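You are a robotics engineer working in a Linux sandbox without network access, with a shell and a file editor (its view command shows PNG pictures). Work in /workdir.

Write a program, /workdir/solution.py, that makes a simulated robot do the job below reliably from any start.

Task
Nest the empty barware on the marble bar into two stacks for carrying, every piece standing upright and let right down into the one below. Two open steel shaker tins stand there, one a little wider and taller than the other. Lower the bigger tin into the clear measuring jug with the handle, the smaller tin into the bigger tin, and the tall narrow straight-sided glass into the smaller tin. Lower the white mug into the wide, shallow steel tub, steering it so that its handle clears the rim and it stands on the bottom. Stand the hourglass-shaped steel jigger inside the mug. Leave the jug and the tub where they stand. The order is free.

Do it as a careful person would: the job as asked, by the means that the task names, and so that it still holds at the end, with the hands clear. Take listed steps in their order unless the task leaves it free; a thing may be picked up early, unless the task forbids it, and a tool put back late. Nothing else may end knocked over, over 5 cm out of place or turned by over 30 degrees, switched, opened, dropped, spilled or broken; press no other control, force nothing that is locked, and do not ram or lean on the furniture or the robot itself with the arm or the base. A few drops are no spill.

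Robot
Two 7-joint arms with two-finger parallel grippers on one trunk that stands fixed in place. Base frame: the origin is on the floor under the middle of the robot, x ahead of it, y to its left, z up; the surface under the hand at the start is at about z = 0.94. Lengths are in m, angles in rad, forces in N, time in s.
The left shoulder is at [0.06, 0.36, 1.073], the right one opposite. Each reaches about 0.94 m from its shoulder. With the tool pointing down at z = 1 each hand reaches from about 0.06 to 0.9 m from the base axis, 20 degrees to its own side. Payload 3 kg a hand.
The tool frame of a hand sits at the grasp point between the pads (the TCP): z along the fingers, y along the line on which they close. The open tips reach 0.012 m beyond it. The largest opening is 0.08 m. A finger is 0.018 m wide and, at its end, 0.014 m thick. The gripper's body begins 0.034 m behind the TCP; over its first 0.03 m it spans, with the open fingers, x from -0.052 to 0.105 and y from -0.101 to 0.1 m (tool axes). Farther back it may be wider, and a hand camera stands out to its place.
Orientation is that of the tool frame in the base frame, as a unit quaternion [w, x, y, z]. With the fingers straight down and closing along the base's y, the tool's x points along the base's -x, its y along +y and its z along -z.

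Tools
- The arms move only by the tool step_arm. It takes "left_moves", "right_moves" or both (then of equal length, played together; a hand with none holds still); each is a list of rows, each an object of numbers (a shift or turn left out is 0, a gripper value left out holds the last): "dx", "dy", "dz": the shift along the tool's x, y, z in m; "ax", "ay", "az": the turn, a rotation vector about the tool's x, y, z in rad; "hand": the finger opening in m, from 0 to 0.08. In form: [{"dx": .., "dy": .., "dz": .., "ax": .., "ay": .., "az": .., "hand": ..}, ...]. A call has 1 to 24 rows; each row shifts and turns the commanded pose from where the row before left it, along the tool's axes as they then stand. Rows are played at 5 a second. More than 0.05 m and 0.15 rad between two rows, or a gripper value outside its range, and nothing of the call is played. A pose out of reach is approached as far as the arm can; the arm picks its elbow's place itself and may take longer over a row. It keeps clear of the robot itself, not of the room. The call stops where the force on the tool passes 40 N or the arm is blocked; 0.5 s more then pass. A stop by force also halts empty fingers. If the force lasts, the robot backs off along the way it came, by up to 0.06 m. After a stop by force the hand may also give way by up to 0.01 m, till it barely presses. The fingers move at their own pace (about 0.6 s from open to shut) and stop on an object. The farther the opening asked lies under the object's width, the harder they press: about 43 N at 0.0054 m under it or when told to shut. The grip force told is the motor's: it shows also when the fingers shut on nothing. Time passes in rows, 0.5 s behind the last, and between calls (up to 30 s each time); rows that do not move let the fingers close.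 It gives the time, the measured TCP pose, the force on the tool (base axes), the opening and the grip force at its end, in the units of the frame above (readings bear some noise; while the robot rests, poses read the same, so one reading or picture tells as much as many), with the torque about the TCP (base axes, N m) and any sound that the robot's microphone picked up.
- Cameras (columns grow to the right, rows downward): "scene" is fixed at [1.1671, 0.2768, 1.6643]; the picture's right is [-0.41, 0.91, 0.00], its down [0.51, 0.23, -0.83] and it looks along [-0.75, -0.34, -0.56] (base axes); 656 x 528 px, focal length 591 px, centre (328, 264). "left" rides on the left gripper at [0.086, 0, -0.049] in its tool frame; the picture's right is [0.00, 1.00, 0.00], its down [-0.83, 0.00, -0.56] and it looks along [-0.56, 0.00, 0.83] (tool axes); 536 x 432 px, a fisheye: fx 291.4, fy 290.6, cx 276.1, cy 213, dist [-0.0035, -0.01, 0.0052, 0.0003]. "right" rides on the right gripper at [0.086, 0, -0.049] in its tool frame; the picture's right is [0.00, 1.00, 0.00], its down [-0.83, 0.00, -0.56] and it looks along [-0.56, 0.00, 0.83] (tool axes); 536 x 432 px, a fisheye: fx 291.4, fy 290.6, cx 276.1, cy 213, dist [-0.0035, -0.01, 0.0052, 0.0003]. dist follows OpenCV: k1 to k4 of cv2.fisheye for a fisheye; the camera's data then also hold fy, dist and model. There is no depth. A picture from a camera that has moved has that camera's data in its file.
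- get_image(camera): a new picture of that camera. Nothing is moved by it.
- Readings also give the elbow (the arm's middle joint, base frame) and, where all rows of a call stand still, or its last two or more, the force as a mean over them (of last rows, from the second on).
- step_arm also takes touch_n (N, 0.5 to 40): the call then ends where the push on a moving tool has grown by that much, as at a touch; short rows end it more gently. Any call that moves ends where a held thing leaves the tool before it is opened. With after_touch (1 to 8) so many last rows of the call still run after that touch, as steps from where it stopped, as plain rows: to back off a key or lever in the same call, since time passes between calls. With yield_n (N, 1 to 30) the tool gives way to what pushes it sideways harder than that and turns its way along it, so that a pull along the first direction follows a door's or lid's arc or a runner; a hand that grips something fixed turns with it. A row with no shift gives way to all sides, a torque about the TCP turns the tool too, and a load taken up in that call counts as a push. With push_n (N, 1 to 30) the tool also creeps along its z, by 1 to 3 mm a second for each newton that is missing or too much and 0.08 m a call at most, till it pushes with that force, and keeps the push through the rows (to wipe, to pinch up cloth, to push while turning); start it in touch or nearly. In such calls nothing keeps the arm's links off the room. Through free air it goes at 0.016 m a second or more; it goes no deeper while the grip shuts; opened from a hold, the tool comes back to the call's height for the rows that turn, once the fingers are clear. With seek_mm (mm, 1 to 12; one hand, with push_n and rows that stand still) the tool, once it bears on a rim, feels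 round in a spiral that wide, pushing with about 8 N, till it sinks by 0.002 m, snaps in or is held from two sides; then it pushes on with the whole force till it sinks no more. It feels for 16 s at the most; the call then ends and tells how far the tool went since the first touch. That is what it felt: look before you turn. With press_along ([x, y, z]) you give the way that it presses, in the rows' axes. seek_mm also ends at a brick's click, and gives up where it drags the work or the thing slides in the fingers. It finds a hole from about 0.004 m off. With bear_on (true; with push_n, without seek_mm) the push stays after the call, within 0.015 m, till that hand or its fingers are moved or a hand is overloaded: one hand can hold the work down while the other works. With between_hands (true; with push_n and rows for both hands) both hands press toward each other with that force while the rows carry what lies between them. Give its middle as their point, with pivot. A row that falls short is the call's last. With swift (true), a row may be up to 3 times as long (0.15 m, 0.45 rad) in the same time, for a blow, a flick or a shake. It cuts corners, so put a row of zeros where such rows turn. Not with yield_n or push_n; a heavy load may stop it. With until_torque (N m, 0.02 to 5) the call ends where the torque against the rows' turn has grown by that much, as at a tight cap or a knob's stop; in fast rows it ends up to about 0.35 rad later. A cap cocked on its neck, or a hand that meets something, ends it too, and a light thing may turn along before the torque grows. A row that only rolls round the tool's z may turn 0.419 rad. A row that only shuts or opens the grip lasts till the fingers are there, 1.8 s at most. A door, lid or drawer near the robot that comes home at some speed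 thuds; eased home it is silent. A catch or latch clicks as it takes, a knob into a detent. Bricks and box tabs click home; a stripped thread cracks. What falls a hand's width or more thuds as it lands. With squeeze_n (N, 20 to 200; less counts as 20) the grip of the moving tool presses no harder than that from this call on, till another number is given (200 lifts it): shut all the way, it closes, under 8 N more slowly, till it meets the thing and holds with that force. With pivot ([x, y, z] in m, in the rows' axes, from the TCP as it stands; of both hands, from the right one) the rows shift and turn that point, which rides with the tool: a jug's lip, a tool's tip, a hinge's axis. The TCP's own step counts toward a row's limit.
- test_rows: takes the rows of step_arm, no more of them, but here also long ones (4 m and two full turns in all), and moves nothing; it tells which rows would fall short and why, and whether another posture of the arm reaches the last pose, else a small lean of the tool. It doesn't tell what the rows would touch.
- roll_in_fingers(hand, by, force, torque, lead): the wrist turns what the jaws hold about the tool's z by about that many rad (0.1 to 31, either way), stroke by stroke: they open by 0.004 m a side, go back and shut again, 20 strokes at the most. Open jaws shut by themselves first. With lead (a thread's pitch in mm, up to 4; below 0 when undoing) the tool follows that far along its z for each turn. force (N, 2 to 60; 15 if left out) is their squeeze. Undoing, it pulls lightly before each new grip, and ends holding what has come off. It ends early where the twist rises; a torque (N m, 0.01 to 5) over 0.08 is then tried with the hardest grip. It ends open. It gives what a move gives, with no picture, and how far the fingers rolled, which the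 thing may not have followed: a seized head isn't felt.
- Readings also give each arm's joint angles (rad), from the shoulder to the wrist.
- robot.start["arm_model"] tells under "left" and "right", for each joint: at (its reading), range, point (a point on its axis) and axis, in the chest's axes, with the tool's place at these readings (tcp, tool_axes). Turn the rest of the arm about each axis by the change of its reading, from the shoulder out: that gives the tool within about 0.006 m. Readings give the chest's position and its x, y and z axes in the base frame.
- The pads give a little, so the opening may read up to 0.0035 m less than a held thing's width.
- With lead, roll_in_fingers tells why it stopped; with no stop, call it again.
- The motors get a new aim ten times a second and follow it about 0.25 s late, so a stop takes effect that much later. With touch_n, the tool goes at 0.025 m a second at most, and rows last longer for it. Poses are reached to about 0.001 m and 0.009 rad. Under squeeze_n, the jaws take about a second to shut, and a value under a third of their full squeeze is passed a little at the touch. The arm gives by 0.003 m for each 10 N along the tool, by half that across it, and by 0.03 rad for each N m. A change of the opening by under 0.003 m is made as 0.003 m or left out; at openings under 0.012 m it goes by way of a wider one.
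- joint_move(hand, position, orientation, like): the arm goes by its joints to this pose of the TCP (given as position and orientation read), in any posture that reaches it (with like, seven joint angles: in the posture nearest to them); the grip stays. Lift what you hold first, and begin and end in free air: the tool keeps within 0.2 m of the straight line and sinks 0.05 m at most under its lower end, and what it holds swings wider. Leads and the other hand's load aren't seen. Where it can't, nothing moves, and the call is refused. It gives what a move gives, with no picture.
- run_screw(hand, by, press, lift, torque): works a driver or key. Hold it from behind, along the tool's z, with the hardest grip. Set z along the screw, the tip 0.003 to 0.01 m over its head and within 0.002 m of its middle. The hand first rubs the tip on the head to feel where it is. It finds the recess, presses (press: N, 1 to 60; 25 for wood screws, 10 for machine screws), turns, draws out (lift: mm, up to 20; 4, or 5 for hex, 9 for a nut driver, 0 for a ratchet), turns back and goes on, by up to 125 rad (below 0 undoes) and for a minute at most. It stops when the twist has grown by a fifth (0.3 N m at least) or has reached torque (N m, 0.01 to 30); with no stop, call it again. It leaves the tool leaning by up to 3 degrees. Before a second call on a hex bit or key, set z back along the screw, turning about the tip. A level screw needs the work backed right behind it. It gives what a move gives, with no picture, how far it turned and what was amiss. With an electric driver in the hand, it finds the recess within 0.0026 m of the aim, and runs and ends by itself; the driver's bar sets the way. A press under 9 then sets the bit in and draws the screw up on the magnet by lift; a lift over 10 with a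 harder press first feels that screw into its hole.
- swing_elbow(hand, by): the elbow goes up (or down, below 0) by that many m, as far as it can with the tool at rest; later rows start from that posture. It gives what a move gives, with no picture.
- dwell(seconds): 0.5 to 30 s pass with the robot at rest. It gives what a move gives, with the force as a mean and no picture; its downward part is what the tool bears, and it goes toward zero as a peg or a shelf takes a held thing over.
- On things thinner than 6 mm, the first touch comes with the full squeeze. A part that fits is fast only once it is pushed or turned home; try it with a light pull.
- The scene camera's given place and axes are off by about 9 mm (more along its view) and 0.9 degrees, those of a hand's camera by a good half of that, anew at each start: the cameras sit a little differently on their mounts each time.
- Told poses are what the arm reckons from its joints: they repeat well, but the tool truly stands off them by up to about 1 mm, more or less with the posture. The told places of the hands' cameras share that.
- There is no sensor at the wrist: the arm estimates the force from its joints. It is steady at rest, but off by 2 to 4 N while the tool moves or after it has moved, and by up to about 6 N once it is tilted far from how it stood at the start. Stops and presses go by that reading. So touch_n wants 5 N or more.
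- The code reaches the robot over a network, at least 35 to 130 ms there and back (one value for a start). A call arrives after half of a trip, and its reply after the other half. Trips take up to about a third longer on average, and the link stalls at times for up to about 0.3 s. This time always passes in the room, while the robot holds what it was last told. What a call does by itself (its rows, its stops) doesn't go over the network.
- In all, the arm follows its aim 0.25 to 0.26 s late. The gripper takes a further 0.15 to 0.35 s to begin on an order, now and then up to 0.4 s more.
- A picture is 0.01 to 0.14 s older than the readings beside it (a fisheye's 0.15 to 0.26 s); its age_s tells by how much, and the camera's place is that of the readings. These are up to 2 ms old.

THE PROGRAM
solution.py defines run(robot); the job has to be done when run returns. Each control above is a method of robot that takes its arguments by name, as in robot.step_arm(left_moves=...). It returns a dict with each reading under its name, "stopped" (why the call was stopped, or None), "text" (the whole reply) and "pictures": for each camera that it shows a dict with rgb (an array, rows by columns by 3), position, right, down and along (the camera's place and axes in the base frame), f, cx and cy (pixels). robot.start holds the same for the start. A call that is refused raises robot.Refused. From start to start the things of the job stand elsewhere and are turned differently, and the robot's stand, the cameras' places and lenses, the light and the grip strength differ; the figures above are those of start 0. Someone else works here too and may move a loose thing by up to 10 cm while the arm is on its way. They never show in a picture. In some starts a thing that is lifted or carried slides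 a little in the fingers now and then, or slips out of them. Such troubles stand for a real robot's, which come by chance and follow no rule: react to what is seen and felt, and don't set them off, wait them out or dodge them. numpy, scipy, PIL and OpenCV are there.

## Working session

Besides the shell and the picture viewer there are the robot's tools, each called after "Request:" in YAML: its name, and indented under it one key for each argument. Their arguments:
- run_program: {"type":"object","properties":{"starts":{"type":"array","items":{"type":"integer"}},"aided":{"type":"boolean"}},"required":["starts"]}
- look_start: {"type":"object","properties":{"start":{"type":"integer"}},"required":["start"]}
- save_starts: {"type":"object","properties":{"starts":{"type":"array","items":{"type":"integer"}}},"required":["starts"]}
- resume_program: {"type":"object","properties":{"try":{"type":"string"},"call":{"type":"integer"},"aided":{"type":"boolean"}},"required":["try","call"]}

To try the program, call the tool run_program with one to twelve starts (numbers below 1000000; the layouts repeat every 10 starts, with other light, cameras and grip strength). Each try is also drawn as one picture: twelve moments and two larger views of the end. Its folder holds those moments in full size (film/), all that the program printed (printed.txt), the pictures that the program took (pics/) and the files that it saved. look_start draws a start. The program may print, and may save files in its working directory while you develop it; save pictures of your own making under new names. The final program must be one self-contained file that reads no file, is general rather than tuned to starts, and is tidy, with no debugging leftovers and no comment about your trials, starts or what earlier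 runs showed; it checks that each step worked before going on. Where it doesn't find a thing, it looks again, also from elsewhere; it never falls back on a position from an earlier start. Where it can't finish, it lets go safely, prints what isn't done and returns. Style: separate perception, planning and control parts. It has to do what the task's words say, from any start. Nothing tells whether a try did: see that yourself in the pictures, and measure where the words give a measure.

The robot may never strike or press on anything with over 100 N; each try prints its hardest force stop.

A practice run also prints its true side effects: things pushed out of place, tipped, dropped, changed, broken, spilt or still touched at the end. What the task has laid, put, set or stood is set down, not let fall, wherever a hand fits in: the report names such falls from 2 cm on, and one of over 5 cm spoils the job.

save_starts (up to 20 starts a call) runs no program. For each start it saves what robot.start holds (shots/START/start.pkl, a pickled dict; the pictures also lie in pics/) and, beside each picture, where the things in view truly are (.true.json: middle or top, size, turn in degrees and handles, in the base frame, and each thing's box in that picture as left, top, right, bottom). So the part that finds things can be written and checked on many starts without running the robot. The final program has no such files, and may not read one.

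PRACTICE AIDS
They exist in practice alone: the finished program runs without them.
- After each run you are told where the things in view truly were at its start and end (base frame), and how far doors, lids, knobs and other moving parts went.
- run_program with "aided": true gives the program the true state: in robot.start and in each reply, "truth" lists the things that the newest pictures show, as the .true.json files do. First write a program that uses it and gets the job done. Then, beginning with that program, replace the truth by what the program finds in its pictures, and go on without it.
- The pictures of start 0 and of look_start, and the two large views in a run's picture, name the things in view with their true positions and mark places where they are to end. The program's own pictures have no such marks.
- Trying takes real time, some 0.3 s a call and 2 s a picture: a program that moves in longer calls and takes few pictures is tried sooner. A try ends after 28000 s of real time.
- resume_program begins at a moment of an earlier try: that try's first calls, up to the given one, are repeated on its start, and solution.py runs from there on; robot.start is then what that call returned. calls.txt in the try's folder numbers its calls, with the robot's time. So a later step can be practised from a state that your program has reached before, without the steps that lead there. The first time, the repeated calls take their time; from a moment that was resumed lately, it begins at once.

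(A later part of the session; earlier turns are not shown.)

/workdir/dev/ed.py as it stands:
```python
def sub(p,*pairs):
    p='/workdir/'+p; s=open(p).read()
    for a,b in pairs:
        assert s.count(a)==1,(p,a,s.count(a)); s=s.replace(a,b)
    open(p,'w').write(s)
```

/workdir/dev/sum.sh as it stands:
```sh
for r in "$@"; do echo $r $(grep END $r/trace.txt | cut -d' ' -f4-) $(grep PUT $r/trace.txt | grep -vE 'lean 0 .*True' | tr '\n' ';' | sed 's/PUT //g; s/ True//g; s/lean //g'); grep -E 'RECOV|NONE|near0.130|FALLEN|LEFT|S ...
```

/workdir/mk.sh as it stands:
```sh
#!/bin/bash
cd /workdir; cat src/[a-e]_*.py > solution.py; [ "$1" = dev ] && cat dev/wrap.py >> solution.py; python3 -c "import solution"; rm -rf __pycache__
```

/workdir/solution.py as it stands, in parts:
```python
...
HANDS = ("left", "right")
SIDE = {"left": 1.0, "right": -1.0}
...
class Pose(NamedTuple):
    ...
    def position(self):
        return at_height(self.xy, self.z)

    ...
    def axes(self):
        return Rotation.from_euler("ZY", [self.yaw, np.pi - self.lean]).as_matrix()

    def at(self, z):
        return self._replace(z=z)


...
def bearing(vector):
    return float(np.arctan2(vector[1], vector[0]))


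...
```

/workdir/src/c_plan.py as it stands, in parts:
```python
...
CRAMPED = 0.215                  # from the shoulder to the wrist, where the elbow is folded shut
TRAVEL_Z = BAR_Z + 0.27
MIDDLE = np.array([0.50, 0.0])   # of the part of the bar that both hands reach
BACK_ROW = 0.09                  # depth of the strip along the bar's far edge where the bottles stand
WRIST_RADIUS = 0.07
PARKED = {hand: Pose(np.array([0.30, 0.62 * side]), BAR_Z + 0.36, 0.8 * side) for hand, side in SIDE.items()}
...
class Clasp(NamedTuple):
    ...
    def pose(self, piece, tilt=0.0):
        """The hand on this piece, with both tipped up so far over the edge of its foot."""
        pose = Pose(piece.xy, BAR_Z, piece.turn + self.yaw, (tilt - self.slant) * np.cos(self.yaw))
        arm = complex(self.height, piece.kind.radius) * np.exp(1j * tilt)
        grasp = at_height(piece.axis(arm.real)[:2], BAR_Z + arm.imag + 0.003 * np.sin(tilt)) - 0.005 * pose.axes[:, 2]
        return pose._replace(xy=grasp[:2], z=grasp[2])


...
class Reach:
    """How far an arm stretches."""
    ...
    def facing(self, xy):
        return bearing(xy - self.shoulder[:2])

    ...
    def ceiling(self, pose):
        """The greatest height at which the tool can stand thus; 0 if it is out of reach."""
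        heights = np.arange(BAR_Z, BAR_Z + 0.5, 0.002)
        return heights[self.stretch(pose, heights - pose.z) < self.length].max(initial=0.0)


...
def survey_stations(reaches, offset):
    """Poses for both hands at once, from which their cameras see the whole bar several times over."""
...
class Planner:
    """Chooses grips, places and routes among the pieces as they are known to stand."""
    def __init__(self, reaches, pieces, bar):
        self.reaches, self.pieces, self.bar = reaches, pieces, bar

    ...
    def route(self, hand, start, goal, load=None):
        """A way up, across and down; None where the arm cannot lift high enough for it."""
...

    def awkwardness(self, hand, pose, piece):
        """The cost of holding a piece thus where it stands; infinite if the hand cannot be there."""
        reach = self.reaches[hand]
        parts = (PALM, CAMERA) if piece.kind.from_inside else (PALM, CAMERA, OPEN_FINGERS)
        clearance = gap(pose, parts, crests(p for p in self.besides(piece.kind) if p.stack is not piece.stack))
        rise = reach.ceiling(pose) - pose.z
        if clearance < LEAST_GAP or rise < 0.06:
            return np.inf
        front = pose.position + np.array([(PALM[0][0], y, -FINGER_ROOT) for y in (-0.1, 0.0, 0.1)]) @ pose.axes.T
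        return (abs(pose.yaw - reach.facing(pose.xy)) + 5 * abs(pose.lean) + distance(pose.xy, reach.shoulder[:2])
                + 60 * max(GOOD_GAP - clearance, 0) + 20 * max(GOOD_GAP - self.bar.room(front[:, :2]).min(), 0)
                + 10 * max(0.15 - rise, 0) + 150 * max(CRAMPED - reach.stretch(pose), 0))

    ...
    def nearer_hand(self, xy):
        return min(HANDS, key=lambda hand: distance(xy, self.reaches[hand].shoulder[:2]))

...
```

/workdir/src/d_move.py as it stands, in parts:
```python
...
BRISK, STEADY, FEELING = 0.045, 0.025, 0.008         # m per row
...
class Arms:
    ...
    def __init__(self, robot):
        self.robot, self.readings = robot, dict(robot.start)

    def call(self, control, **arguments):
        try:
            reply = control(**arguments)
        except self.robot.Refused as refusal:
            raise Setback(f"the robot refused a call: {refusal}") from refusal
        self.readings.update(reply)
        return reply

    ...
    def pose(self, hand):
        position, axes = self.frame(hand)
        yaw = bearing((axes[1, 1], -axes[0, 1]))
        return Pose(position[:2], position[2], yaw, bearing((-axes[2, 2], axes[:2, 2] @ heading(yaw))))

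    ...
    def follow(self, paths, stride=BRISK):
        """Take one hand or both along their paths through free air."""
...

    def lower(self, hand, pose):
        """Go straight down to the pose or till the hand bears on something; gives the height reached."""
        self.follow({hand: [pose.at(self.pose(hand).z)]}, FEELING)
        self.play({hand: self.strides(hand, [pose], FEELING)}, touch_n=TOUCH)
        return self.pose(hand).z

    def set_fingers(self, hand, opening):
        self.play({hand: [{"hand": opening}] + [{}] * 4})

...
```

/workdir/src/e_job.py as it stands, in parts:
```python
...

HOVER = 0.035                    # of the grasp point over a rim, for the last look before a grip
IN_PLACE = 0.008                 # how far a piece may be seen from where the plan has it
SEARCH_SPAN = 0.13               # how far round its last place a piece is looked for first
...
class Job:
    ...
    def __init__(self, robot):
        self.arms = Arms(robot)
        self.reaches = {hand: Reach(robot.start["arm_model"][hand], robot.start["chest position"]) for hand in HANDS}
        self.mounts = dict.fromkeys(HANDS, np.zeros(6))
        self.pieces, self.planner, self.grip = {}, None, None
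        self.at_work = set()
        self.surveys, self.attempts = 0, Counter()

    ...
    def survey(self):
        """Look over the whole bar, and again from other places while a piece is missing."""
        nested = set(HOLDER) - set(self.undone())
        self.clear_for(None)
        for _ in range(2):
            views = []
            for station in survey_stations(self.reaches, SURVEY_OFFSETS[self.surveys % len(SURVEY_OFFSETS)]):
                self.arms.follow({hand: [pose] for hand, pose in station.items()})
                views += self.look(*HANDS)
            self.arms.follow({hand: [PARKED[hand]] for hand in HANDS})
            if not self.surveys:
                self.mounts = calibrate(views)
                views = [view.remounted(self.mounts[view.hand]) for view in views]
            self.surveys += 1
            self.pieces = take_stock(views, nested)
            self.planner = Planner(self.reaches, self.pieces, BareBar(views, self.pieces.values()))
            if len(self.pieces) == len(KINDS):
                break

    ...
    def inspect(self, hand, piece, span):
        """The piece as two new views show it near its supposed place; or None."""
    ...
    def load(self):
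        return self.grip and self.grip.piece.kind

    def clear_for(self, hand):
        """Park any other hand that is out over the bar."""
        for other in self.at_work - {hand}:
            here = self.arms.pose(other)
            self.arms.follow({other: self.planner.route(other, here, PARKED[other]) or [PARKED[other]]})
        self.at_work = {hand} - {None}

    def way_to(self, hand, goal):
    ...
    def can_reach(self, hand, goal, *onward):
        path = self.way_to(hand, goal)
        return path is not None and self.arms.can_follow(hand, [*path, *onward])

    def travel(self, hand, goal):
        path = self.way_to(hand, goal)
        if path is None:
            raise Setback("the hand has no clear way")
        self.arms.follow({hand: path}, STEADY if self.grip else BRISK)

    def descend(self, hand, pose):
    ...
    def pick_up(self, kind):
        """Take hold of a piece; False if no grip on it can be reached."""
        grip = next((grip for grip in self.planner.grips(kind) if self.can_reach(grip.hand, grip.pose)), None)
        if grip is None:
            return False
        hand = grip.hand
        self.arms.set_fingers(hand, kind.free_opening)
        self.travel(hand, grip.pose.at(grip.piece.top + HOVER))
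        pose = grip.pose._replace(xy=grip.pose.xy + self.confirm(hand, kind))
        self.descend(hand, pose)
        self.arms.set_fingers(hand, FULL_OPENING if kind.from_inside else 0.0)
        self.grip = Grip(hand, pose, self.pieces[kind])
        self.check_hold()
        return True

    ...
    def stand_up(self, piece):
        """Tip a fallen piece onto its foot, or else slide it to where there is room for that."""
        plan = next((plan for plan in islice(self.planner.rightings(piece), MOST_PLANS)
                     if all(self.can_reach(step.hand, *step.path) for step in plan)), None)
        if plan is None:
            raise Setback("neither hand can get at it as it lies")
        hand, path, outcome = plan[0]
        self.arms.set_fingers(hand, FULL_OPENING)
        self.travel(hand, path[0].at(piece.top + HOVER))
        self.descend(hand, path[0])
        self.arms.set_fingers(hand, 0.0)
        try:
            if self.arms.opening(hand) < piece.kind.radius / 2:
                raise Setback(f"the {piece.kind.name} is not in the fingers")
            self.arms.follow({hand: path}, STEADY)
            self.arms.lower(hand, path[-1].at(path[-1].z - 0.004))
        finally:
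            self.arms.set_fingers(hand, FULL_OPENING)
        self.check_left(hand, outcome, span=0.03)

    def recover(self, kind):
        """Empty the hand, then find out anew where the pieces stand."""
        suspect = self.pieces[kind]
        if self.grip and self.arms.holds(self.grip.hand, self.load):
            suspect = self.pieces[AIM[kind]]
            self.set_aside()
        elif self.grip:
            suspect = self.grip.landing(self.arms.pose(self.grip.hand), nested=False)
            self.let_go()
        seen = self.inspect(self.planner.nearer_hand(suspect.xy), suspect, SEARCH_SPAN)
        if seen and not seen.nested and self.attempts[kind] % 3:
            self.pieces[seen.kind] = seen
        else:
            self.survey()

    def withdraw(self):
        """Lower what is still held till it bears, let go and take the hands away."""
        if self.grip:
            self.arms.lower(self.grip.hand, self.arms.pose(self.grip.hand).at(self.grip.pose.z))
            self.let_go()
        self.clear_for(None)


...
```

Request:
run_program:
  starts: [62,63,65,66]
  aided: true

```text
start 62: the program crashed; ended at 195 s after 111 calls; force stops 0; side effects: jigger is still touched; picture: runs/014_start62/film.png
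truly, at the start (base frame, m): extra large spare shaker tin middle [0.505, -0.014, 0.997], turned -160.0 degrees; measuring jug middle [0.351, 0.039, 1.012], turned -89.0 degrees; shaker tin middle [0.642, 0.289, 0.99], turned -106.0 degrees; tall spoon glass middle [0.47, 0.275, 1.015], turned -142.0 degrees; mug middle [0.399, -0.205, 0.987], turned 58.0 degrees; steel ice tub middle [0.623, -0.216, 0.976], turned -174.0 degrees; steel jigger middle [0.656, -0.078, 0.992], turned -97.0 degrees
truly, at the end (base frame, m): extra large spare shaker tin middle [0.351, 0.053, 1.001], turned -129.0 degrees; measuring jug middle [0.351, 0.039, 1.012], turned -89.0 degrees; shaker tin middle [0.351, 0.052, 0.999], turned -145.0 degrees; tall spoon glass middle [0.47, 0.275, 1.015], turned -142.0 degrees; mug middle [0.621, -0.218, 0.991], turned 50.0 degrees; steel ice tub middle [0.623, -0.216, 0.976], turned -174.0 degrees; steel jigger middle [0.656, -0.078, 0.992], turned -97.0 degrees; steel ice tongs middle [0.66, -0.423, 0.951], turned -82.0 degrees; small white bowl middle [0.972, -0.179, 0.957], turned -90.0 degrees; grenadine bottle middle [0.984, 0.053, 1.03], turned -65.0 degrees; white flip lid middle [0.983, 0.053, 1.123], turned to -0.0 degrees (shut 0.0, open 165.0); lemon juice bottle middle [0.968, 0.108, 1.025], turned -90.0 degrees; steel screw cap middle [0.968, 0.108, 1.104], turned -90.0 degrees; coaster middle [0.49, -0.43, 0.943], turned -78.0 degrees; gin bottle middle [0.977, 0.203, 1.087], turned -88.0 degrees
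truly, parts that move: white flip lid turns from 0 (shut) to 165 (open) degrees: -0 at the start, -0 to -0 on the way, -0 at the end
Traceback (most recent call last):
  File "solution.py", line 1313, in run
    try: _run(P)
         ~~~~^^^
  File "solution.py", line 1228, in run
    stage()
    ~~~~~^^
  File "solution.py", line 1337, in _work
    try: self.nest(k) if k.from_inside else _topple(self,k,rng); break
                                            ~~~~~~~^^^^^^^^^^^^
  File "solution.py", line 1326, in _topple
    if min(gap(q,(PALM,CAMERA,OPEN_FINGERS),self.planner.besides(kind)) for q in (p,up))<0.03 or min(distance(up.xy,_axis(m))-_KN[m].extent for m in _KN if m!=n)<0.09: continue
       ~~~^^^^^^^^^^^^^^^^^^^^^^^^^^^^^^^^^^^^^^^^^^^^^^^^^^^^^^^^^^^^^^^^^^^^^^^^^^^^^^
  File "solution.py", line 1326, in <genexpr>
    if min(gap(q,(PALM,CAMERA,OPEN_FINGERS),self.planner.besides(kind)) for q in (p,up))<0.03 or min(distance(up.xy,_axis(m))-_KN[m].extent for m in _KN if m!=n)<0.09: continue
           ~~~^^^^^^^^^^^^^^^^^^^^^^^^^^^^^^^^^^^^^^^^^^^^^^^^^^^^^^^^^
  File "solution.py", line 712, in gap
    local = (points - pose.position) @ pose.axes
             ~~~~~~~^~~~~~~~~~~~~~~
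ValueError: operands could not be broadcast together with shapes (6,) (3,)

start 63: the program crashed; ended at 205 s after 114 calls; force stops 0; side effects: jigger is still touched; picture: runs/014_start63/film.png
truly, at the start (base frame, m): extra large spare shaker tin middle [0.533, 0.157, 0.997], turned -84.0 degrees; measuring jug middle [0.507, -0.098, 1.012], turned -20.0 degrees; shaker tin middle [0.719, 0.262, 0.99], turned 84.0 degrees; tall spoon glass middle [0.366, 0.135, 1.015], turned 84.0 degrees; mug middle [0.325, -0.276, 0.987], turned 180.0 degrees; steel ice tub middle [0.717, -0.272, 0.976], turned 6.0 degrees; steel jigger middle [0.779, 0.106, 0.992], turned 70.0 degrees; steel pourer middle [0.977, 0.103, 1.257], turned -88.0 degrees
truly, at the end (base frame, m): extra large spare shaker tin middle [0.493, -0.091, 1.001], turned -100.0 degrees; measuring jug middle [0.507, -0.098, 1.012], turned -20.0 degrees; shaker tin middle [0.493, -0.093, 0.999], turned 47.0 degrees; tall spoon glass middle [0.366, 0.135, 1.015], turned 84.0 degrees; mug middle [0.72, -0.272, 0.991], turned 171.0 degrees; steel ice tub middle [0.717, -0.272, 0.976], turned 6.0 degrees; steel jigger middle [0.779, 0.107, 0.992], turned 70.0 degrees; gin bottle middle [0.977, 0.103, 1.087], turned -88.0 degrees; lemon juice bottle middle [0.968, 0.008, 1.025], turned -90.0 degrees; steel screw cap middle [0.968, 0.008, 1.104], turned -90.0 degrees; grenadine bottle middle [0.984, -0.047, 1.03], turned -65.0 degrees; white flip lid middle [0.983, -0.047, 1.123], turned to -0.0 degrees (shut 0.0, open 165.0); steel pourer middle [0.977, 0.103, 1.257], turned -88.0 degrees; bar mat middle [0.894, 0.375, 0.942], turned -90.0 degrees; coaster middle [0.49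, -0.53, 0.943], turned -78.0 degrees; small white bowl middle [0.972, -0.262, 0.957], turned -90.0 degrees
truly, parts that move: white flip lid turns from 0 (shut) to 165 (open) degrees: -0 at the start, -0 to -0 on the way, -0 at the end; coaster drawer slides from 0 (shut) to 330 (open) mm: 0 at the start, 0 to 0 on the way, 0 at the end
Traceback (most recent call last):
  File "solution.py", line 1313, in run
    try: _run(P)
         ~~~~^^^
  File "solution.py", line 1228, in run
    stage()
    ~~~~~^^
  File "solution.py", line 1337, in _work
    try: self.nest(k) if k.from_inside else _topple(self,k,rng); break
                                            ~~~~~~~^^^^^^^^^^^^
  File "solution.py", line 1326, in _topple
    if min(gap(q,(PALM,CAMERA,OPEN_FINGERS),self.planner.besides(kind)) for q in (p,up))<0.03 or min(distance(up.xy,_axis(m))-_KN[m].extent for m in _KN if m!=n)<0.09: continue
       ~~~^^^^^^^^^^^^^^^^^^^^^^^^^^^^^^^^^^^^^^^^^^^^^^^^^^^^^^^^^^^^^^^^^^^^^^^^^^^^^^
  File "solution.py", line 1326, in <genexpr>
    if min(gap(q,(PALM,CAMERA,OPEN_FINGERS),self.planner.besides(kind)) for q in (p,up))<0.03 or min(distance(up.xy,_axis(m))-_KN[m].extent for m in _KN if m!=n)<0.09: continue
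           ~~~^^^^^^^^^^^^^^^^^^^^^^^^^^^^^^^^^^^^^^^^^^^^^^^^^^^^^^^^^
  File "solution.py", line 712, in gap
    local = (points - pose.position) @ pose.axes
             ~~~~~~~^~~~~~~~~~~~~~~
ValueError: operands could not be broadcast together with shapes (6,) (3,)

start 65: the program crashed; ended at 184 s after 108 calls; force stops 0; side effects: jigger is still touched; picture: runs/014_start65/film.png
truly, at the start (base frame, m): extra large spare shaker tin middle [0.339, 0.169, 0.997], turned 157.0 degrees; measuring jug middle [0.401, -0.134, 1.012], turned -26.0 degrees; shaker tin middle [0.653, -0.02, 0.99], turned 86.0 degrees; tall spoon glass middle [0.388, 0.304, 1.015], turned -108.0 degrees; mug middle [0.424, -0.309, 0.987], turned 129.0 degrees; steel ice tub middle [0.675, -0.326, 0.976], turned 173.0 degrees; steel jigger middle [0.677, -0.133, 0.992], turned -84.0 degrees; bar spoon middle [0.565, 0.368, 0.945], turned -86.0 degrees
truly, at the end (base frame, m): extra large spare shaker tin middle [0.388, -0.127, 1.001], turned 130.0 degrees; measuring jug middle [0.401, -0.134, 1.012], turned -26.0 degrees; shaker tin middle [0.389, -0.128, 0.999], turned 92.0 degrees; tall spoon glass middle [0.388, 0.304, 1.015], turned -108.0 degrees; mug middle [0.675, -0.327, 0.991], turned 127.0 degrees; steel ice tub middle [0.675, -0.326, 0.976], turned 173.0 degrees; steel jigger middle [0.677, -0.133, 0.992], turned -84.0 degrees; lemon juice bottle middle [0.918, -0.142, 1.025], turned -90.0 degrees; steel screw cap middle [0.918, -0.142, 1.104], turned -90.0 degrees; gin bottle middle [0.927, -0.047, 1.087], turned -88.0 degrees; grenadine bottle middle [0.934, -0.197, 1.03], turned -65.0 degrees; small white bowl middle [0.922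, -0.291, 0.957], turned -90.0 degrees; steel pourer middle [0.927, -0.047, 1.257], turned -88.0 degrees; bar mat middle [0.844, 0.224, 0.942], turned -90.0 degrees; kitchen scale tare button middle [0.394, 0.865, 0.959], slid to -0.0 (shut 0.0, open 0.002)
truly, parts that move: white flip lid turns from 0 (shut) to 165 (open) degrees: -0 at the start, -0 to -0 on the way, -0 at the end; kitchen scale tare button slides from 0 (shut) to 2 (open) mm: -0 at the start, -0 to -0 on the way, -0 at the end
Traceback (most recent call last):
  File "solution.py", line 1313, in run
    try: _run(P)
         ~~~~^^^
  File "solution.py", line 1228, in run
    stage()
    ~~~~~^^
  File "solution.py", line 1337, in _work
    try: self.nest(k) if k.from_inside else _topple(self,k,rng); break
                                            ~~~~~~~^^^^^^^^^^^^
  File "solution.py", line 1326, in _topple
    if min(gap(q,(PALM,CAMERA,OPEN_FINGERS),self.planner.besides(kind)) for q in (p,up))<0.03 or min(distance(up.xy,_axis(m))-_KN[m].extent for m in _KN if m!=n)<0.09: continue
       ~~~^^^^^^^^^^^^^^^^^^^^^^^^^^^^^^^^^^^^^^^^^^^^^^^^^^^^^^^^^^^^^^^^^^^^^^^^^^^^^^
  File "solution.py", line 1326, in <genexpr>
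    if min(gap(q,(PALM,CAMERA,OPEN_FINGERS),self.planner.besides(kind)) for q in (p,up))<0.03 or min(distance(up.xy,_axis(m))-_KN[m].extent for m in _KN if m!=n)<0.09: continue
           ~~~^^^^^^^^^^^^^^^^^^^^^^^^^^^^^^^^^^^^^^^^^^^^^^^^^^^^^^^^^
  File "solution.py", line 712, in gap
    local = (points - pose.position) @ pose.axes
             ~~~~~~~^~~~~~~~~~~~~~~
ValueError: operands could not be broadcast together with shapes (6,) (3,)

start 66: the program crashed; ended at 193 s after 110 calls; force stops 0; side effects: jigger is still touched; picture: runs/014_start66/film.png
truly, at the start (base frame, m): extra large spare shaker tin middle [0.386, 0.397, 0.997], turned -121.0 degrees; measuring jug middle [0.306, 0.099, 1.012], turned 135.0 degrees; shaker tin middle [0.578, 0.243, 0.99], turned -107.0 degrees; tall spoon glass middle [0.401, 0.277, 1.015], turned -105.0 degrees; mug middle [0.284, -0.224, 0.987], turned -82.0 degrees; steel ice tub middle [0.642, -0.154, 0.976], turned 162.0 degrees; steel jigger middle [0.599, 0.036, 0.992], turned 175.0 degrees; bar spoon middle [0.515, 0.518, 0.945], turned -86.0 degrees
truly, at the end (base frame, m): extra large spare shaker tin middle [0.316, 0.09, 1.001], turned -99.0 degrees; measuring jug middle [0.306, 0.099, 1.012], turned 135.0 degrees; shaker tin middle [0.316, 0.091, 0.999], turned -141.0 degrees; tall spoon glass middle [0.401, 0.277, 1.015], turned -105.0 degrees; mug middle [0.642, -0.153, 0.991], turned -97.0 degrees; steel ice tub middle [0.642, -0.154, 0.976], turned 162.0 degrees; steel jigger middle [0.599, 0.036, 0.992], turned 175.0 degrees; lemon juice bottle middle [0.868, 0.008, 1.025], turned -90.0 degrees; steel screw cap middle [0.868, 0.008, 1.104], turned -90.0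 degrees; gin bottle middle [0.877, 0.103, 1.087], turned -88.0 degrees; grenadine bottle middle [0.884, -0.047, 1.03], turned -65.0 degrees; white flip lid middle [0.883, -0.047, 1.123], turned to -0.0 degrees (shut 0.0, open 165.0); small white bowl middle [0.872, -0.145, 0.957], turned -90.0 degrees; steel pourer middle [0.877, 0.103, 1.257], turned -88.0 degrees; coaster drawer middle [0.72, -0.233, 0.781], slid to 0.0 (shut 0.0, open 0.33); bar mat middle [0.794, 0.374, 0.942], turned -90.0 degrees
truly, parts that move: white flip lid turns from 0 (shut) to 165 (open) degrees: -0 at the start, -0 to -0 on the way, -0 at the end; coaster drawer slides from 0 (shut) to 330 (open) mm: 0 at the start, 0 to 0 on the way, 0 at the end
Traceback (most recent call last):
  File "solution.py", line 1313, in run
    try: _run(P)
         ~~~~^^^
  File "solution.py", line 1228, in run
    stage()
    ~~~~~^^
  File "solution.py", line 1337, in _work
    try: self.nest(k) if k.from_inside else _topple(self,k,rng); break
                                            ~~~~~~~^^^^^^^^^^^^
  File "solution.py", line 1326, in _topple
    if min(gap(q,(PALM,CAMERA,OPEN_FINGERS),self.planner.besides(kind)) for q in (p,up))<0.03 or min(distance(up.xy,_axis(m))-_KN[m].extent for m in _KN if m!=n)<0.09: continue
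       ~~~^^^^^^^^^^^^^^^^^^^^^^^^^^^^^^^^^^^^^^^^^^^^^^^^^^^^^^^^^^^^^^^^^^^^^^^^^^^^^^
  File "solution.py", line 1326, in <genexpr>
    if min(gap(q,(PALM,CAMERA,OPEN_FINGERS),self.planner.besides(kind)) for q in (p,up))<0.03 or min(distance(up.xy,_axis(m))-_KN[m].extent for m in _KN if m!=n)<0.09: continue
           ~~~^^^^^^^^^^^^^^^^^^^^^^^^^^^^^^^^^^^^^^^^^^^^^^^^^^^^^^^^^
  File "solution.py", line 712, in gap
    local = (points - pose.position) @ pose.axes
             ~~~~~~~^~~~~~~~~~~~~~~
ValueError: operands could not be broadcast together with shapes (6,) (3,)
```

```bash
cd /workdir && sed -i 's/self.planner.besides(kind))/crests(self.planner.besides(kind)))/' dev/topple.py && sed -i 's/^BACK_ROW = 0.09/BACK_ROW = 0.15/' src/c_plan.py && ./mk.sh dev; cat dev/topple.py >> solution.py; cd dev; python3 t_right.py 8
```

```text
[(('glass', '1'), 36), (('glass', '2'), 52), (('jigger', '1'), 2), (('jigger', '2'), 56), (('jigger', 'none'), 30)] time mean 0.1 max 0.9
```

Request:
run_program:
  starts: [62,63]
  aided: true

```text
start 62: the program ran to its end; ended at 622 s after 359 calls; force stops 0; side effects: none; picture: runs/015_start62/film.png
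truly, at the start (base frame, m): extra large spare shaker tin middle [0.505, -0.014, 0.997], turned -160.0 degrees; measuring jug middle [0.351, 0.039, 1.012], turned -89.0 degrees; shaker tin middle [0.642, 0.289, 0.99], turned -106.0 degrees; tall spoon glass middle [0.47, 0.275, 1.015], turned -142.0 degrees; mug middle [0.399, -0.205, 0.987], turned 58.0 degrees; steel ice tub middle [0.623, -0.216, 0.976], turned -174.0 degrees; steel jigger middle [0.656, -0.078, 0.992], turned -97.0 degrees
truly, at the end (base frame, m): extra large spare shaker tin middle [0.352, 0.053, 1.001], turned -128.0 degrees; measuring jug middle [0.351, 0.039, 1.012], turned -89.0 degrees; shaker tin middle [0.351, 0.054, 0.999], turned -145.0 degrees; tall spoon glass middle [0.352, 0.055, 1.043], turned -47.0 degrees; mug middle [0.62, -0.217, 0.991], turned 49.0 degrees; steel ice tub middle [0.623, -0.216, 0.976], turned -174.0 degrees; steel jigger middle [0.607, -0.231, 1.003], turned 44.0 degrees; coaster middle [0.49, -0.43, 0.943], turned -78.0 degrees
truly, parts that move: white flip lid turns from 0 (shut) to 165 (open) degrees: -0 at the start, -0 to -0 on the way, -0 at the end
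jigger: stopped in row 4 (right hand): the held thing left the tool; the commanded pose is now the measured one; looking again
Both stacks are nested.

start 63: the program ran to its end; ended at 553 s after 327 calls; force stops 0; side effects: spoon glass tipped; picture: runs/015_start63/film.png
truly, at the start (base frame, m): extra large spare shaker tin middle [0.533, 0.157, 0.997], turned -84.0 degrees; measuring jug middle [0.507, -0.098, 1.012], turned -20.0 degrees; shaker tin middle [0.719, 0.262, 0.99], turned 84.0 degrees; tall spoon glass middle [0.366, 0.135, 1.015], turned 84.0 degrees; mug middle [0.325, -0.276, 0.987], turned 180.0 degrees; steel ice tub middle [0.717, -0.272, 0.976], turned 6.0 degrees; steel jigger middle [0.779, 0.106, 0.992], turned 70.0 degrees; steel pourer middle [0.977, 0.103, 1.257], turned -88.0 degrees
truly, at the end (base frame, m): extra large spare shaker tin middle [0.491, -0.092, 1.001], turned 27.0 degrees; measuring jug middle [0.507, -0.098, 1.012], turned -19.0 degrees; shaker tin middle [0.49, -0.093, 0.999], turned 46.0 degrees; tall spoon glass middle [0.468, 0.211, 0.972], turned 82.0 degrees; mug middle [0.721, -0.272, 0.991], turned 172.0 degrees; steel ice tub middle [0.717, -0.272, 0.976], turned 6.0 degrees; steel jigger middle [0.679, 0.204, 0.992], turned -166.0 degrees; coaster middle [0.49, -0.53, 0.943], turned -78.0 degrees; bar spoon middle [0.614, 0.518, 0.945], turned -86.0 degrees
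truly, parts that move: white flip lid turns from 0 (shut) to 165 (open) degrees: -0 at the start, -0 to -0 on the way, -0 at the end; coaster drawer slides from 0 (shut) to 330 (open) mm: 0 at the start, 0 to 0 on the way, 0 at the end
jigger: the jigger is not seen where it was; looking again
jigger: the jigger is not seen where it was; looking again
tall glass: the hand met something on its way down; looking again
Cannot go on: the arm fell short
Cannot go on: the arm fell short
Not done: the jigger is not in the mug.
Not done: the tall glass is not in the smaller tin.
```

```bash
cd /workdir && bash dev/sum.sh runs/015_*
```

```text
runs/015_start62 sim 622 lowest elbow 1.121
SETBACK the arm fell short
   SEE bar glass views 18 pic 50 score 0.23/0.19 [0.2106 0.6898] NONE err 460.7
   SEE near0.030N glass views 18 pic 50 score 0.11/0.10 [0.3431 0.0749] NONE err 248.7
   FALLEN glass views 18 pic 50 [0.83 0.63] (array([0.453, 0.298]), 114) ([0.453, 0.298, 0.972], 89)
   SEE bar jigger views 18 pic 50 score 0.21/0.21 [0.8458 0.5388] NONE err 566.3
   SEE near0.030N jigger views 18 pic 50 score 0.27/0.23 [ 0.5915 -0.2297] NONE err 247.7
   FALLEN jigger views 18 pic 50 [0.87 0.8 ] (array([ 0.707, -0.009]), 119) ([0.706, -0.01, 0.962], 89)
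   FALLEN jigger views 2 pic 52 [0.91 0.76] (array([ 0.555, -0.007]), 59) ([0.555, -0.008, 0.962], 89)
LEFT jigger left Fallen [ 0.557 -0.009] yaw -121 lean -0 ([0.555, -0.008, 0.962], 89)
LEFT jigger left Piece [ 0.516 -0.071] yaw 59 lean 48 ([0.524, -0.066, 0.992], 0)
RECOVER stopped in row 4 (right hand): the held thing left the tool; the commanded pose is now the measured one
   SEE near0.130 jigger views 2 pic 57 score 0.20/0.20 [0.5819 0.01  ] NONE err 96.4
   SEE bar glass views 18 pic 75 score 0.19/0.19 [ 0.1078 -0.4473] NONE err 821.4
   SEE near0.030N glass views 18 pic 75 score 0.15/0.12 [0.344  0.0598] NONE err 261.9
   FALLEN glass views 18 pic 75 [0.87 0.68] (array([0.453, 0.298]), 113) ([0.453, 0.298, 0.972], 89)
   SEE bar jigger views 18 pic 75 score 0.21/0.20 [ 0.2596 -0.6952] NONE err 724.8
   SEE near0.030N jigger views 18 pic 75 score 0.24/0.20 [ 0.5882 -0.2371] NONE err 251.4
   FALLEN jigger views 18 pic 75 [0.86 0.79] (array([ 0.489, -0.006]), 123) ([0.487, -0.007, 0.962], 89)
LEFT glass left Piece [0.495 0.199] yaw -67 lean -60 ([0.495, 0.207, 1.015], 0)
   FALLEN jigger views 2 pic 83 [0.85 0.75] (array([0.541, 0.047]), 68) ([0.538, 0.045, 0.961], 89)
LEFT jigger right Fallen [0.539 0.044] yaw 64 lean 0 ([0.538, 0.045, 0.961], 89)
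LEFT jigger left Piece [ 0.513 -0.022] yaw 68 lean 48 ([0.509, -0.017, 0.992], 0)
runs/015_start63 sim 553 lowest elbow 1.064
   SEE near0.030 big views 1 pic 18 score 0.11/0.20 [0.531  0.1554] NONE err 60.1
SETBACK the bigger tin is not seen where it was
RECOVER the bigger tin is not seen where it was
   SEE near0.130 big views 2 pic 20 score 0.67/0.19 [0.4728 0.1678] ok err 1.1
   SEE bar glass views 18 pic 72 score 0.21/0.20 [ 0.1712 -0.6987] NONE err 956.9
   SEE near0.030N glass views 18 pic 72 score 0.12/0.12 [ 0.4972 -0.1098] NONE err 322.1
   FALLEN glass views 18 pic 72 [0.52 0.65] (array([0.469, 0.213]), 350) ([0.468, 0.211, 0.972], 89)
   SEE bar jigger views 18 pic 72 score 0.22/0.21 [0.107  0.4079] NONE err 647.1
   SEE near0.030N jigger views 18 pic 72 score 0.18/0.16 [ 0.7143 -0.2686] NONE err 398.3
   FALLEN jigger views 18 pic 72 [0.72 0.82] (array([0.691, 0.132]), 279) ([0.691, 0.129, 0.962], 89)
LEFT jigger left Piece [0.679 0.205] yaw -81 lean 60 ([0.679, 0.204, 0.992], 0)
   SEE near0.030 jigger views 1 pic 75 score 0.03/0.06 [0.6816 0.2066] NONE err 3.7
RECOVER the jigger is not seen where it was
   SEE near0.130 jigger views 2 pic 77 score 0.55/0.24 [0.6799 0.2059] ok err 2.1
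   SEE near0.030 jigger views 1 pic 78 score 0.00/0.12 [0.677 0.204] NONE err 2.0
RECOVER the jigger is not seen where it was
   SEE near0.130 jigger views 2 pic 80 score 0.49/0.23 [0.68   0.2058] ok err 2.0
   SEE bar glass views 18 pic 98 score 0.22/0.18 [0.1511 0.3677] NONE err 353.5
   SEE near0.030N glass views 18 pic 98 score 0.16/0.11 [ 0.4855 -0.0969] NONE err 308.4
   FALLEN glass views 18 pic 98 [0.49 0.71] (array([0.47 , 0.213]), 351) ([0.468, 0.211, 0.972], 89)
RECOVER the hand met something on its way down
```

```bash
cd /workdir && grep -n TOPPLED runs/015_start63/trace.txt | cut -c1-200; sed -n '/FALLEN jigger/,$p' runs/015_start63/trace.txt | grep -vE 'SEE|HANDLE' | cut -c1-250; tail -8 runs/015_start63/calls.txt | cut -c1-400
```

```text
92:TOPPLED jigger -82 {'name': 'steel jigger', 'centre': [0.691, 0.129, 0.962], 'size': [0.046, 0.045, 0.104], 'yaw': -170.0, 'tilt': 89, 'foot_top_z': [0.937, 0.988]}
103:TOPPLED glass -6 {'name': 'tall spoon glass', 'centre': [0.468, 0.211, 0.972], 'size': [0.068, 0.068, 0.15], 'yaw': 82.0, 'tilt': 89, 'foot_top_z': [0.923, 1.022]}
   FALLEN jigger views 18 pic 72 [0.72 0.82] (array([0.691, 0.132]), 279) ([0.691, 0.129, 0.962], 89)
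 380.7 l work/nest/stand_up/set_fingers 5 [0.2991, 0.619, 1.3008] w 0.08 F [-0.2, -0.1, -0.2] elb 1.21  
 387.2 l work/nest/stand_up/travel 22 [0.6985, 0.0821, 1.0204] w 0.08 F [-1.0, 0.4, -0.2] elb 1.24  
 387.9 l work/nest/stand_up/descend/lower 1 [0.6992, 0.0827, 1.0204] w 0.08 F [-1.2, 0.2, 0.7] elb 1.24  
 390.6 l work/nest/stand_up/descend/lower 7 [0.698, 0.0826, 0.9672] w 0.08 F [1.5, -0.9, 2.5] elb 1.23  
 393.0 l work/nest/stand_up/set_fingers 5 [0.698, 0.0826, 0.9673] w 0.0445 F [1.5, -0.9, 2.6] elb 1.23  
 396.3 l work/nest/stand_up 13 [0.6777, 0.2093, 1.0447] w 0.0445 F [0.7, 0.8, -1.4] elb 1.36  
 397.1 l work/nest/stand_up/lower 1 [0.6787, 0.2097, 1.0444] w 0.0445 F [-0.3, 0.9, -2.0] elb 1.36  
 397.9 l work/nest/stand_up/lower 1 [0.6786, 0.2094, 1.0398] w 0.0445 F [2.0, 1.0, -0.7] elb 1.35  
 399.8 l work/nest/stand_up/set_fingers 5 [0.6787, 0.2095, 1.0399] w 0.08 F [2.0, 1.1, -0.2] elb 1.35  
 403.8 l stand_up/check_left/inspect/travel 17 [0.6043, 0.1502, 1.2106] w 0.08 F [-0.3, 0.1, 1.2] elb 1.38  
 406.7 l stand_up/check_left/inspect/travel 6 [0.6381, 0.2882, 1.2096] w 0.08 F [0.6, 0.3, 0.8] elb 1.38  
LEFT jigger left Piece [0.679 0.205] yaw -81 lean 60 ([0.679, 0.204, 0.992], 0)
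 412.4 l pick_up/can_reach/way_to/clear_for 15 [0.3015, 0.6207, 1.2997] w 0.08 F [-0.8, 0.4, 1.8] elb 1.37  
 415.1 r work/nest/pick_up/set_fingers 5 [0.2989, -0.6208, 1.2998] w 0.07 F [0.3, 0.1, 0.4] elb 1.37  
 420.6 r work/nest/pick_up/travel 24 [0.6735, 0.1873, 1.1874] w 0.07 F [1.8, 3.2, 1.3] elb 1.25  
 422.0 r work/nest/pick_up/travel 3 [0.6823, 0.2055, 1.0821] w 0.07 F [2.8, 2.4, 2.0] elb 1.24  
RECOVER the jigger is not seen where it was
 429.3 r recover/inspect/travel/way_to/clear_for 24 [0.3356, -0.5477, 1.2938] w 0.07 F [0.9, -0.9, 1.2] elb 1.36  
 431.2 r recover/inspect/travel/way_to/clear_for 3 [0.3017, -0.6206, 1.3018] w 0.07 F [0.0, 1.4, 2.2] elb 1.37  
 435.9 l work/recover/inspect/travel 17 [0.6054, 0.1545, 1.2103] w 0.08 F [0.0, -0.5, 0.6] elb 1.38  
 438.8 l work/recover/inspect/travel 6 [0.6384, 0.288, 1.21] w 0.08 F [1.2, -1.6, 0.3] elb 1.38  
 444.0 l pick_up/can_reach/way_to/clear_for 15 [0.3005, 0.6205, 1.3022] w 0.08 F [-0.5, -0.3, 1.0] elb 1.38  
 445.7 r work/nest/pick_up/set_fingers 5 [0.3018, -0.6203, 1.3021] w 0.07 F [0.1, -0.2, 0.9] elb 1.37  
 451.1 r work/nest/pick_up/travel 24 [0.6699, 0.1885, 1.185] w 0.07 F [1.4, 2.2, 2.1] elb 1.26  
 452.2 r work/nest/pick_up/travel 3 [0.6781, 0.2067, 1.0794] w 0.07 F [1.8, 2.5, 1.7] elb 1.24  
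RECOVER the jigger is not seen where it was
 459.7 r recover/inspect/travel/way_to/clear_for 24 [0.3349, -0.5466, 1.2957] w 0.07 F [0.8, 1.2, 1.0] elb 1.37  
 460.8 r recover/inspect/travel/way_to/clear_for 3 [0.3026, -0.6196, 1.3039] w 0.07 F [1.0, 0.1, 1.4] elb 1.38  
 464.8 l work/recover/inspect/travel 17 [0.6059, 0.1522, 1.2112] w 0.08 F [0.5, 0.4, -0.8] elb 1.38  
 467.7 l work/recover/inspect/travel 6 [0.638, 0.2887, 1.209] w 0.08 F [-0.7, 1.2, 0.1] elb 1.38  
 473.3 l work/recover/survey/clear_for 15 [0.3006, 0.6199, 1.2984] w 0.08 F [-0.1, 0.6, -0.4] elb 1.38  
   FALLEN glass views 18 pic 98 [0.49 0.71] (array([0.47 , 0.213]), 351) ([0.468, 0.211, 0.972], 89)
   test ['right_moves'] right hand would fall short: row 18, 19 (row 18: joint 7 at its end (1 is at the shoulder); short by 0.034 m and 0.244 rad; no clear posture reaches the last pose from here; it does with the tool turned by [0.087, 0.524, 0.0] 
   test ['right_moves'] right hand would fall short: row 14, 15 (row 14: the arm would meet the other arm; short by 0.028 m and 0.209 rad; no clear posture reaches the last pose from here; it does with the tool turned by [-0.07, -0.367, 0.367] rad ab
 530.6 r can_reach/way_to/clear_for 3 [0.3, -0.6202, 1.2995] w 0.07 F [0.7, 0.3, 1.9] elb 1.38  
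 531.8 l can_reach/way_to/clear_for 3 [0.3, 0.6201, 1.2995] w 0.08 F [1.1, -0.9, 0.7] elb 1.38  
 533.4 l work/nest/stand_up/set_fingers 5 [0.3, 0.62, 1.2995] w 0.08 F [1.0, -0.9, 0.7] elb 1.38  
 534.6 r nest/stand_up/travel/way_to/clear_for 3 [0.3, -0.6204, 1.3006] w 0.07 F [0.8, 0.4, 1.7] elb 1.38  
 540.0 l work/nest/stand_up/travel 24 [0.4232, 0.3098, 1.2301] w 0.08 F [0.0, 1.0, -0.6] elb 1.37  
 542.8 l work/nest/stand_up/travel 11 [0.46, 0.2159, 1.0398] w 0.08 F [0.1, 1.0, 0.7] elb 1.39  
 546.0 l work/nest/stand_up/descend/lower 24 [0.46, 0.214, 1.0388] w 0.08 F [-0.7, 1.7, 0.9] elb 1.06  
 546.8 l work/nest/stand_up/descend/lower 21 [0.4586, 0.214, 1.0402] w 0.08 F [-0.2, 1.2, 0.9] elb 1.06  
 547.5 l work/nest/stand_up/descend/lower 24 [0.4584, 0.2128, 1.0401] w 0.08 F [0.3, 2.5, 1.2] elb 1.06  
 548.3 l work/nest/stand_up/descend/lower 10 [0.4575, 0.2124, 1.04] w 0.08 F [0.0, 2.2, 1.0] elb 1.06  
RECOVER the hand met something on its way down
 550.2 l work/recover/inspect/travel 17 [0.4478, 0.2053, 1.2107] w 0.08 F [1.0, 1.3, 1.3] elb 1.09  
 551.0 l work/recover/inspect/travel 11 [0.4471, 0.2041, 1.2113] w 0.08 F [1.0, 0.6, 0.5] elb 1.09  
 551.9 l withdraw/clear_for 14 [0.4418, 0.2156, 1.2146] w 0.08 F [-0.7, 0.0, 0.7] elb 1.09  
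 552.7 l withdraw/clear_for 10 [0.4363, 0.2263, 1.2179] w 0.08 F [-1.2, 0.1, 1.0] elb 1.09  
END real 1956 sim 553 lowest elbow 1.064
320 546.0 s step_arm
321 546.8 s step_arm
322 547.5 s step_arm
323 548.3 s step_arm
324 550.2 s step_arm
325 551.0 s step_arm
326 551.9 s step_arm
327 552.7 s step_arm
```

View /workdir/runs/015_start63/film.png

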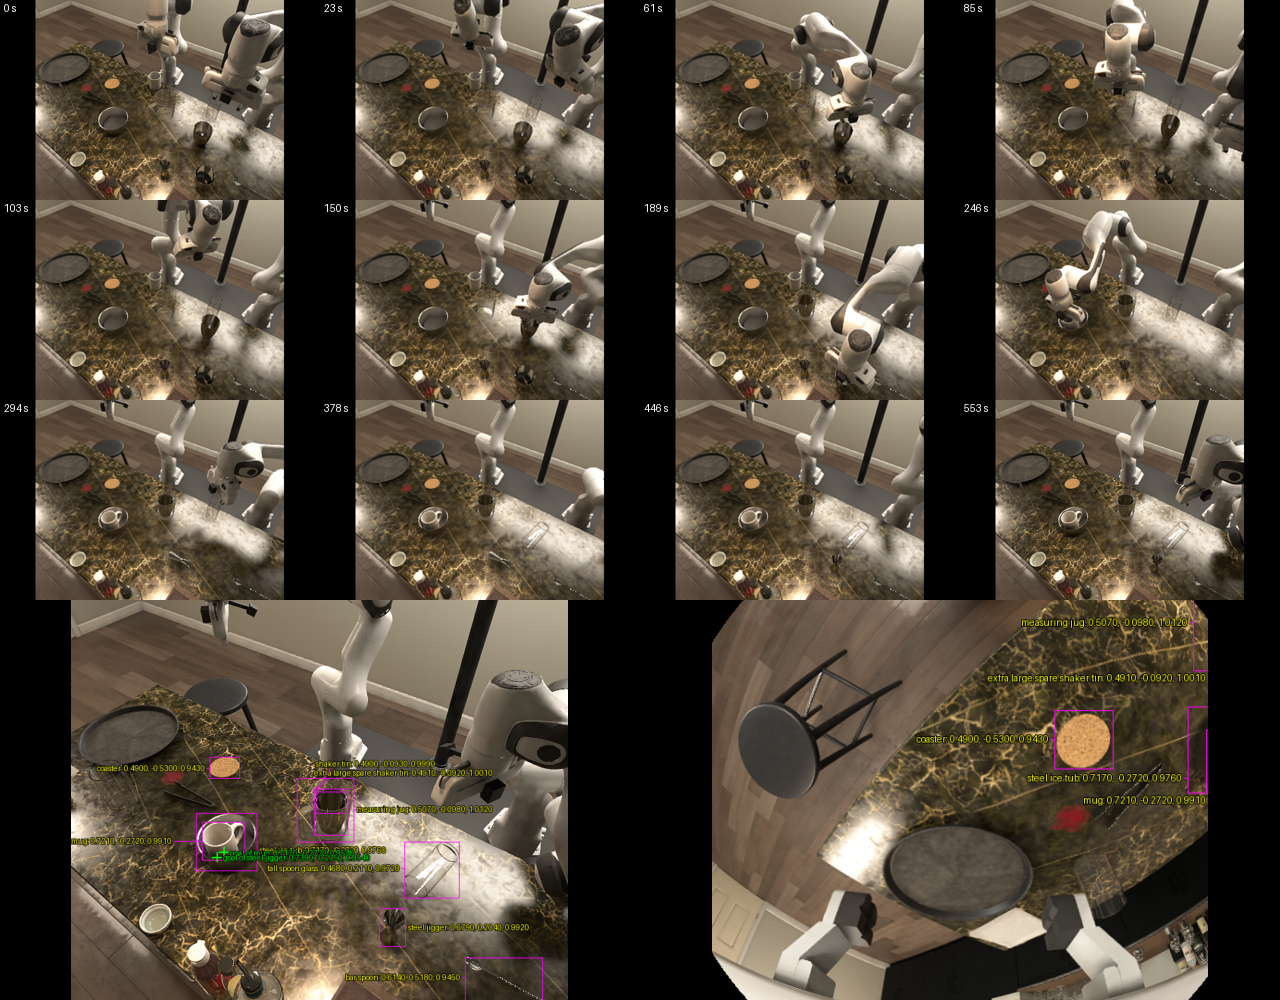

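```bash
cd /workdir && python3 - <<'E'
import sys,re; sys.path.insert(0,'dev')
from ed import sub
sub('src/d_move.py',
('''        self.robot, self.readings = robot, dict(robot.start)
''','''        self.robot, self.readings = robot, dict(robot.start)
        self.reaches = {hand: Reach(robot.start["arm_model"][hand], robot.start["chest position"]) for hand in HANDS}
'''),
('''        yaw = bearing((axes[1, 1], -axes[0, 1]))
''','''        mid_turn = self.reaches[hand].facing(position[:2]) - SIDE[hand] * np.pi / 4
        yaw = np.unwrap([mid_turn, bearing((axes[1, 1], -axes[0, 1]))])[1]
'''),
('''    def lower(self, hand, pose):''','''    def untangle(self, hand, pose):
        """Go to the pose by the joints, in a posture like the one at the start."""
        orientation = np.roll(Rotation.from_matrix(pose.axes).as_quat(), 1)
        self.call(self.robot.joint_move, hand=hand, position=pose.position.tolist(), orientation=orientation.tolist(),
                  like=list(self.robot.start[f"{hand}_joint angles"]))

    def lower(self, hand, pose):'''))
sub('src/e_job.py',
('''        self.reaches = {hand: Reach(robot.start["arm_model"][hand], robot.start["chest position"]) for hand in HANDS}
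''',''),
("survey_stations(self.reaches,","survey_stations(self.arms.reaches,"),
("Planner(self.reaches,","Planner(self.arms.reaches,"),
("self.surveys, self.attempts = 0, Counter()","self.surveys, self.attempts, self.grips_tried = 0, Counter(), Counter()"),
('''            here = self.arms.pose(other)
            self.arms.follow({other: self.planner.route(other, here, PARKED[other]) or [PARKED[other]]})
        self.at_work = {hand} - {None}
''','''            here, goal = self.arms.pose(other), PARKED[other]
            try:
                self.arms.follow({other: self.planner.route(other, here, goal) or [here.at(TRAVEL_Z), goal]})
            except Setback:
                self.arms.untangle(other, goal)
        self.at_work &= {hand}
'''),
('''        self.arms.follow({hand: path}, STEADY if self.grip else BRISK)
''','''        self.at_work.add(hand)
        self.arms.follow({hand: path}, STEADY if self.grip else BRISK)
'''),
('''        """Take hold of a piece; False if no grip on it can be reached."""
        grip = next((grip for grip in self.planner.grips(kind) if self.can_reach(grip.hand, grip.pose)), None)
''','''        """Take hold of a piece, in a way that has not failed twice; False if no grip on it can be reached."""
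        grips = sorted(self.planner.grips(kind), key=lambda grip: self.grips_tried[grip.manner] // 2)
        grip = next((grip for grip in grips if self.can_reach(grip.hand, grip.pose)), None)
'''),
('''        hand = grip.hand
        self.arms.set_fingers(hand, kind.free_opening)
        self.travel(hand, grip.pose.at(grip.piece.top + HOVER))
''','''        hand = grip.hand
        self.grips_tried[grip.manner] += 1
        self.arms.set_fingers(hand, kind.free_opening)
        self.travel(hand, self.planner.hover(hand, grip.pose, grip.piece))
'''),
("path[0].at(piece.top + HOVER))","self.planner.hover(hand, path[0], piece))"),
("HOVER = 0.035                    # of the grasp point over a rim, for the last look before a grip\n",""),
('''    def recover(self, kind):
        """Empty the hand, then find out anew where the pieces stand."""
''','''    def recover(self, kind):
        """Find out anew where the pieces stand: nearby if that will do, else over the whole bar."""
        try:
            seen = self.search_nearby(kind)
        except Setback:
            seen = None
            self.withdraw()
        if seen and not seen.nested and self.attempts[kind] % 3:
            self.pieces[seen.kind] = seen
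        else:
            self.survey()

    def search_nearby(self, kind):
        """Empty the hand and look for the piece that was lost or not where it should be."""
'''),
('''        seen = self.inspect(self.planner.nearer_hand(suspect.xy), suspect, SEARCH_SPAN)
        if seen and not seen.nested and self.attempts[kind] % 3:
            self.pieces[seen.kind] = seen
        else:
            self.survey()
''','''        return self.inspect(self.planner.nearer_hand(suspect.xy), suspect, SEARCH_SPAN)
'''))
sub('src/c_plan.py',
("BACK_ROW = 0.15","BACK_ROW = 0.14"),
("TRAVEL_Z = ","HOVER = 0.035                    # of the grasp point over a piece, before it is taken\nTRAVEL_Z = "),
('''    def awkwardness(''','''    def hover(self, hand, pose, piece):
        """The pose over a piece from which it is taken; higher where a lean lowers the camera."""
        return pose.at(min(piece.top + HOVER + 0.12 * max(pose.lean, 0.0), self.reaches[hand].ceiling(pose)))

    def awkwardness('''))
E
sed -i 's/self.reaches/self.arms.reaches/g' dev/topple.py; sed -i 's/RECOV|NONE|near0.130/RECOV|views [12] .*NONE|near0.130/' dev/sum.sh; ./mk.sh dev; cat dev/topple.py >> solution.py; python3 -c "
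import pickle; print([k for k in pickle.load(open('shots/0/start.pkl','rb'))])"
```

```text
['stopped', 'text', 'time_s', 'left_position', 'left_orientation', 'left_ft_force', 'left_ft_torque', 'left_width', 'left_grip_force', 'left_joint angles', 'left_elbow', 'right_position', 'right_orientation', 'right_ft_force', 'right_ft_torque', 'right_width', 'right_grip_force', 'right_joint angles', 'right_elbow', 'chest position', 'chest axes', 'pictures', 'arm_model']
```

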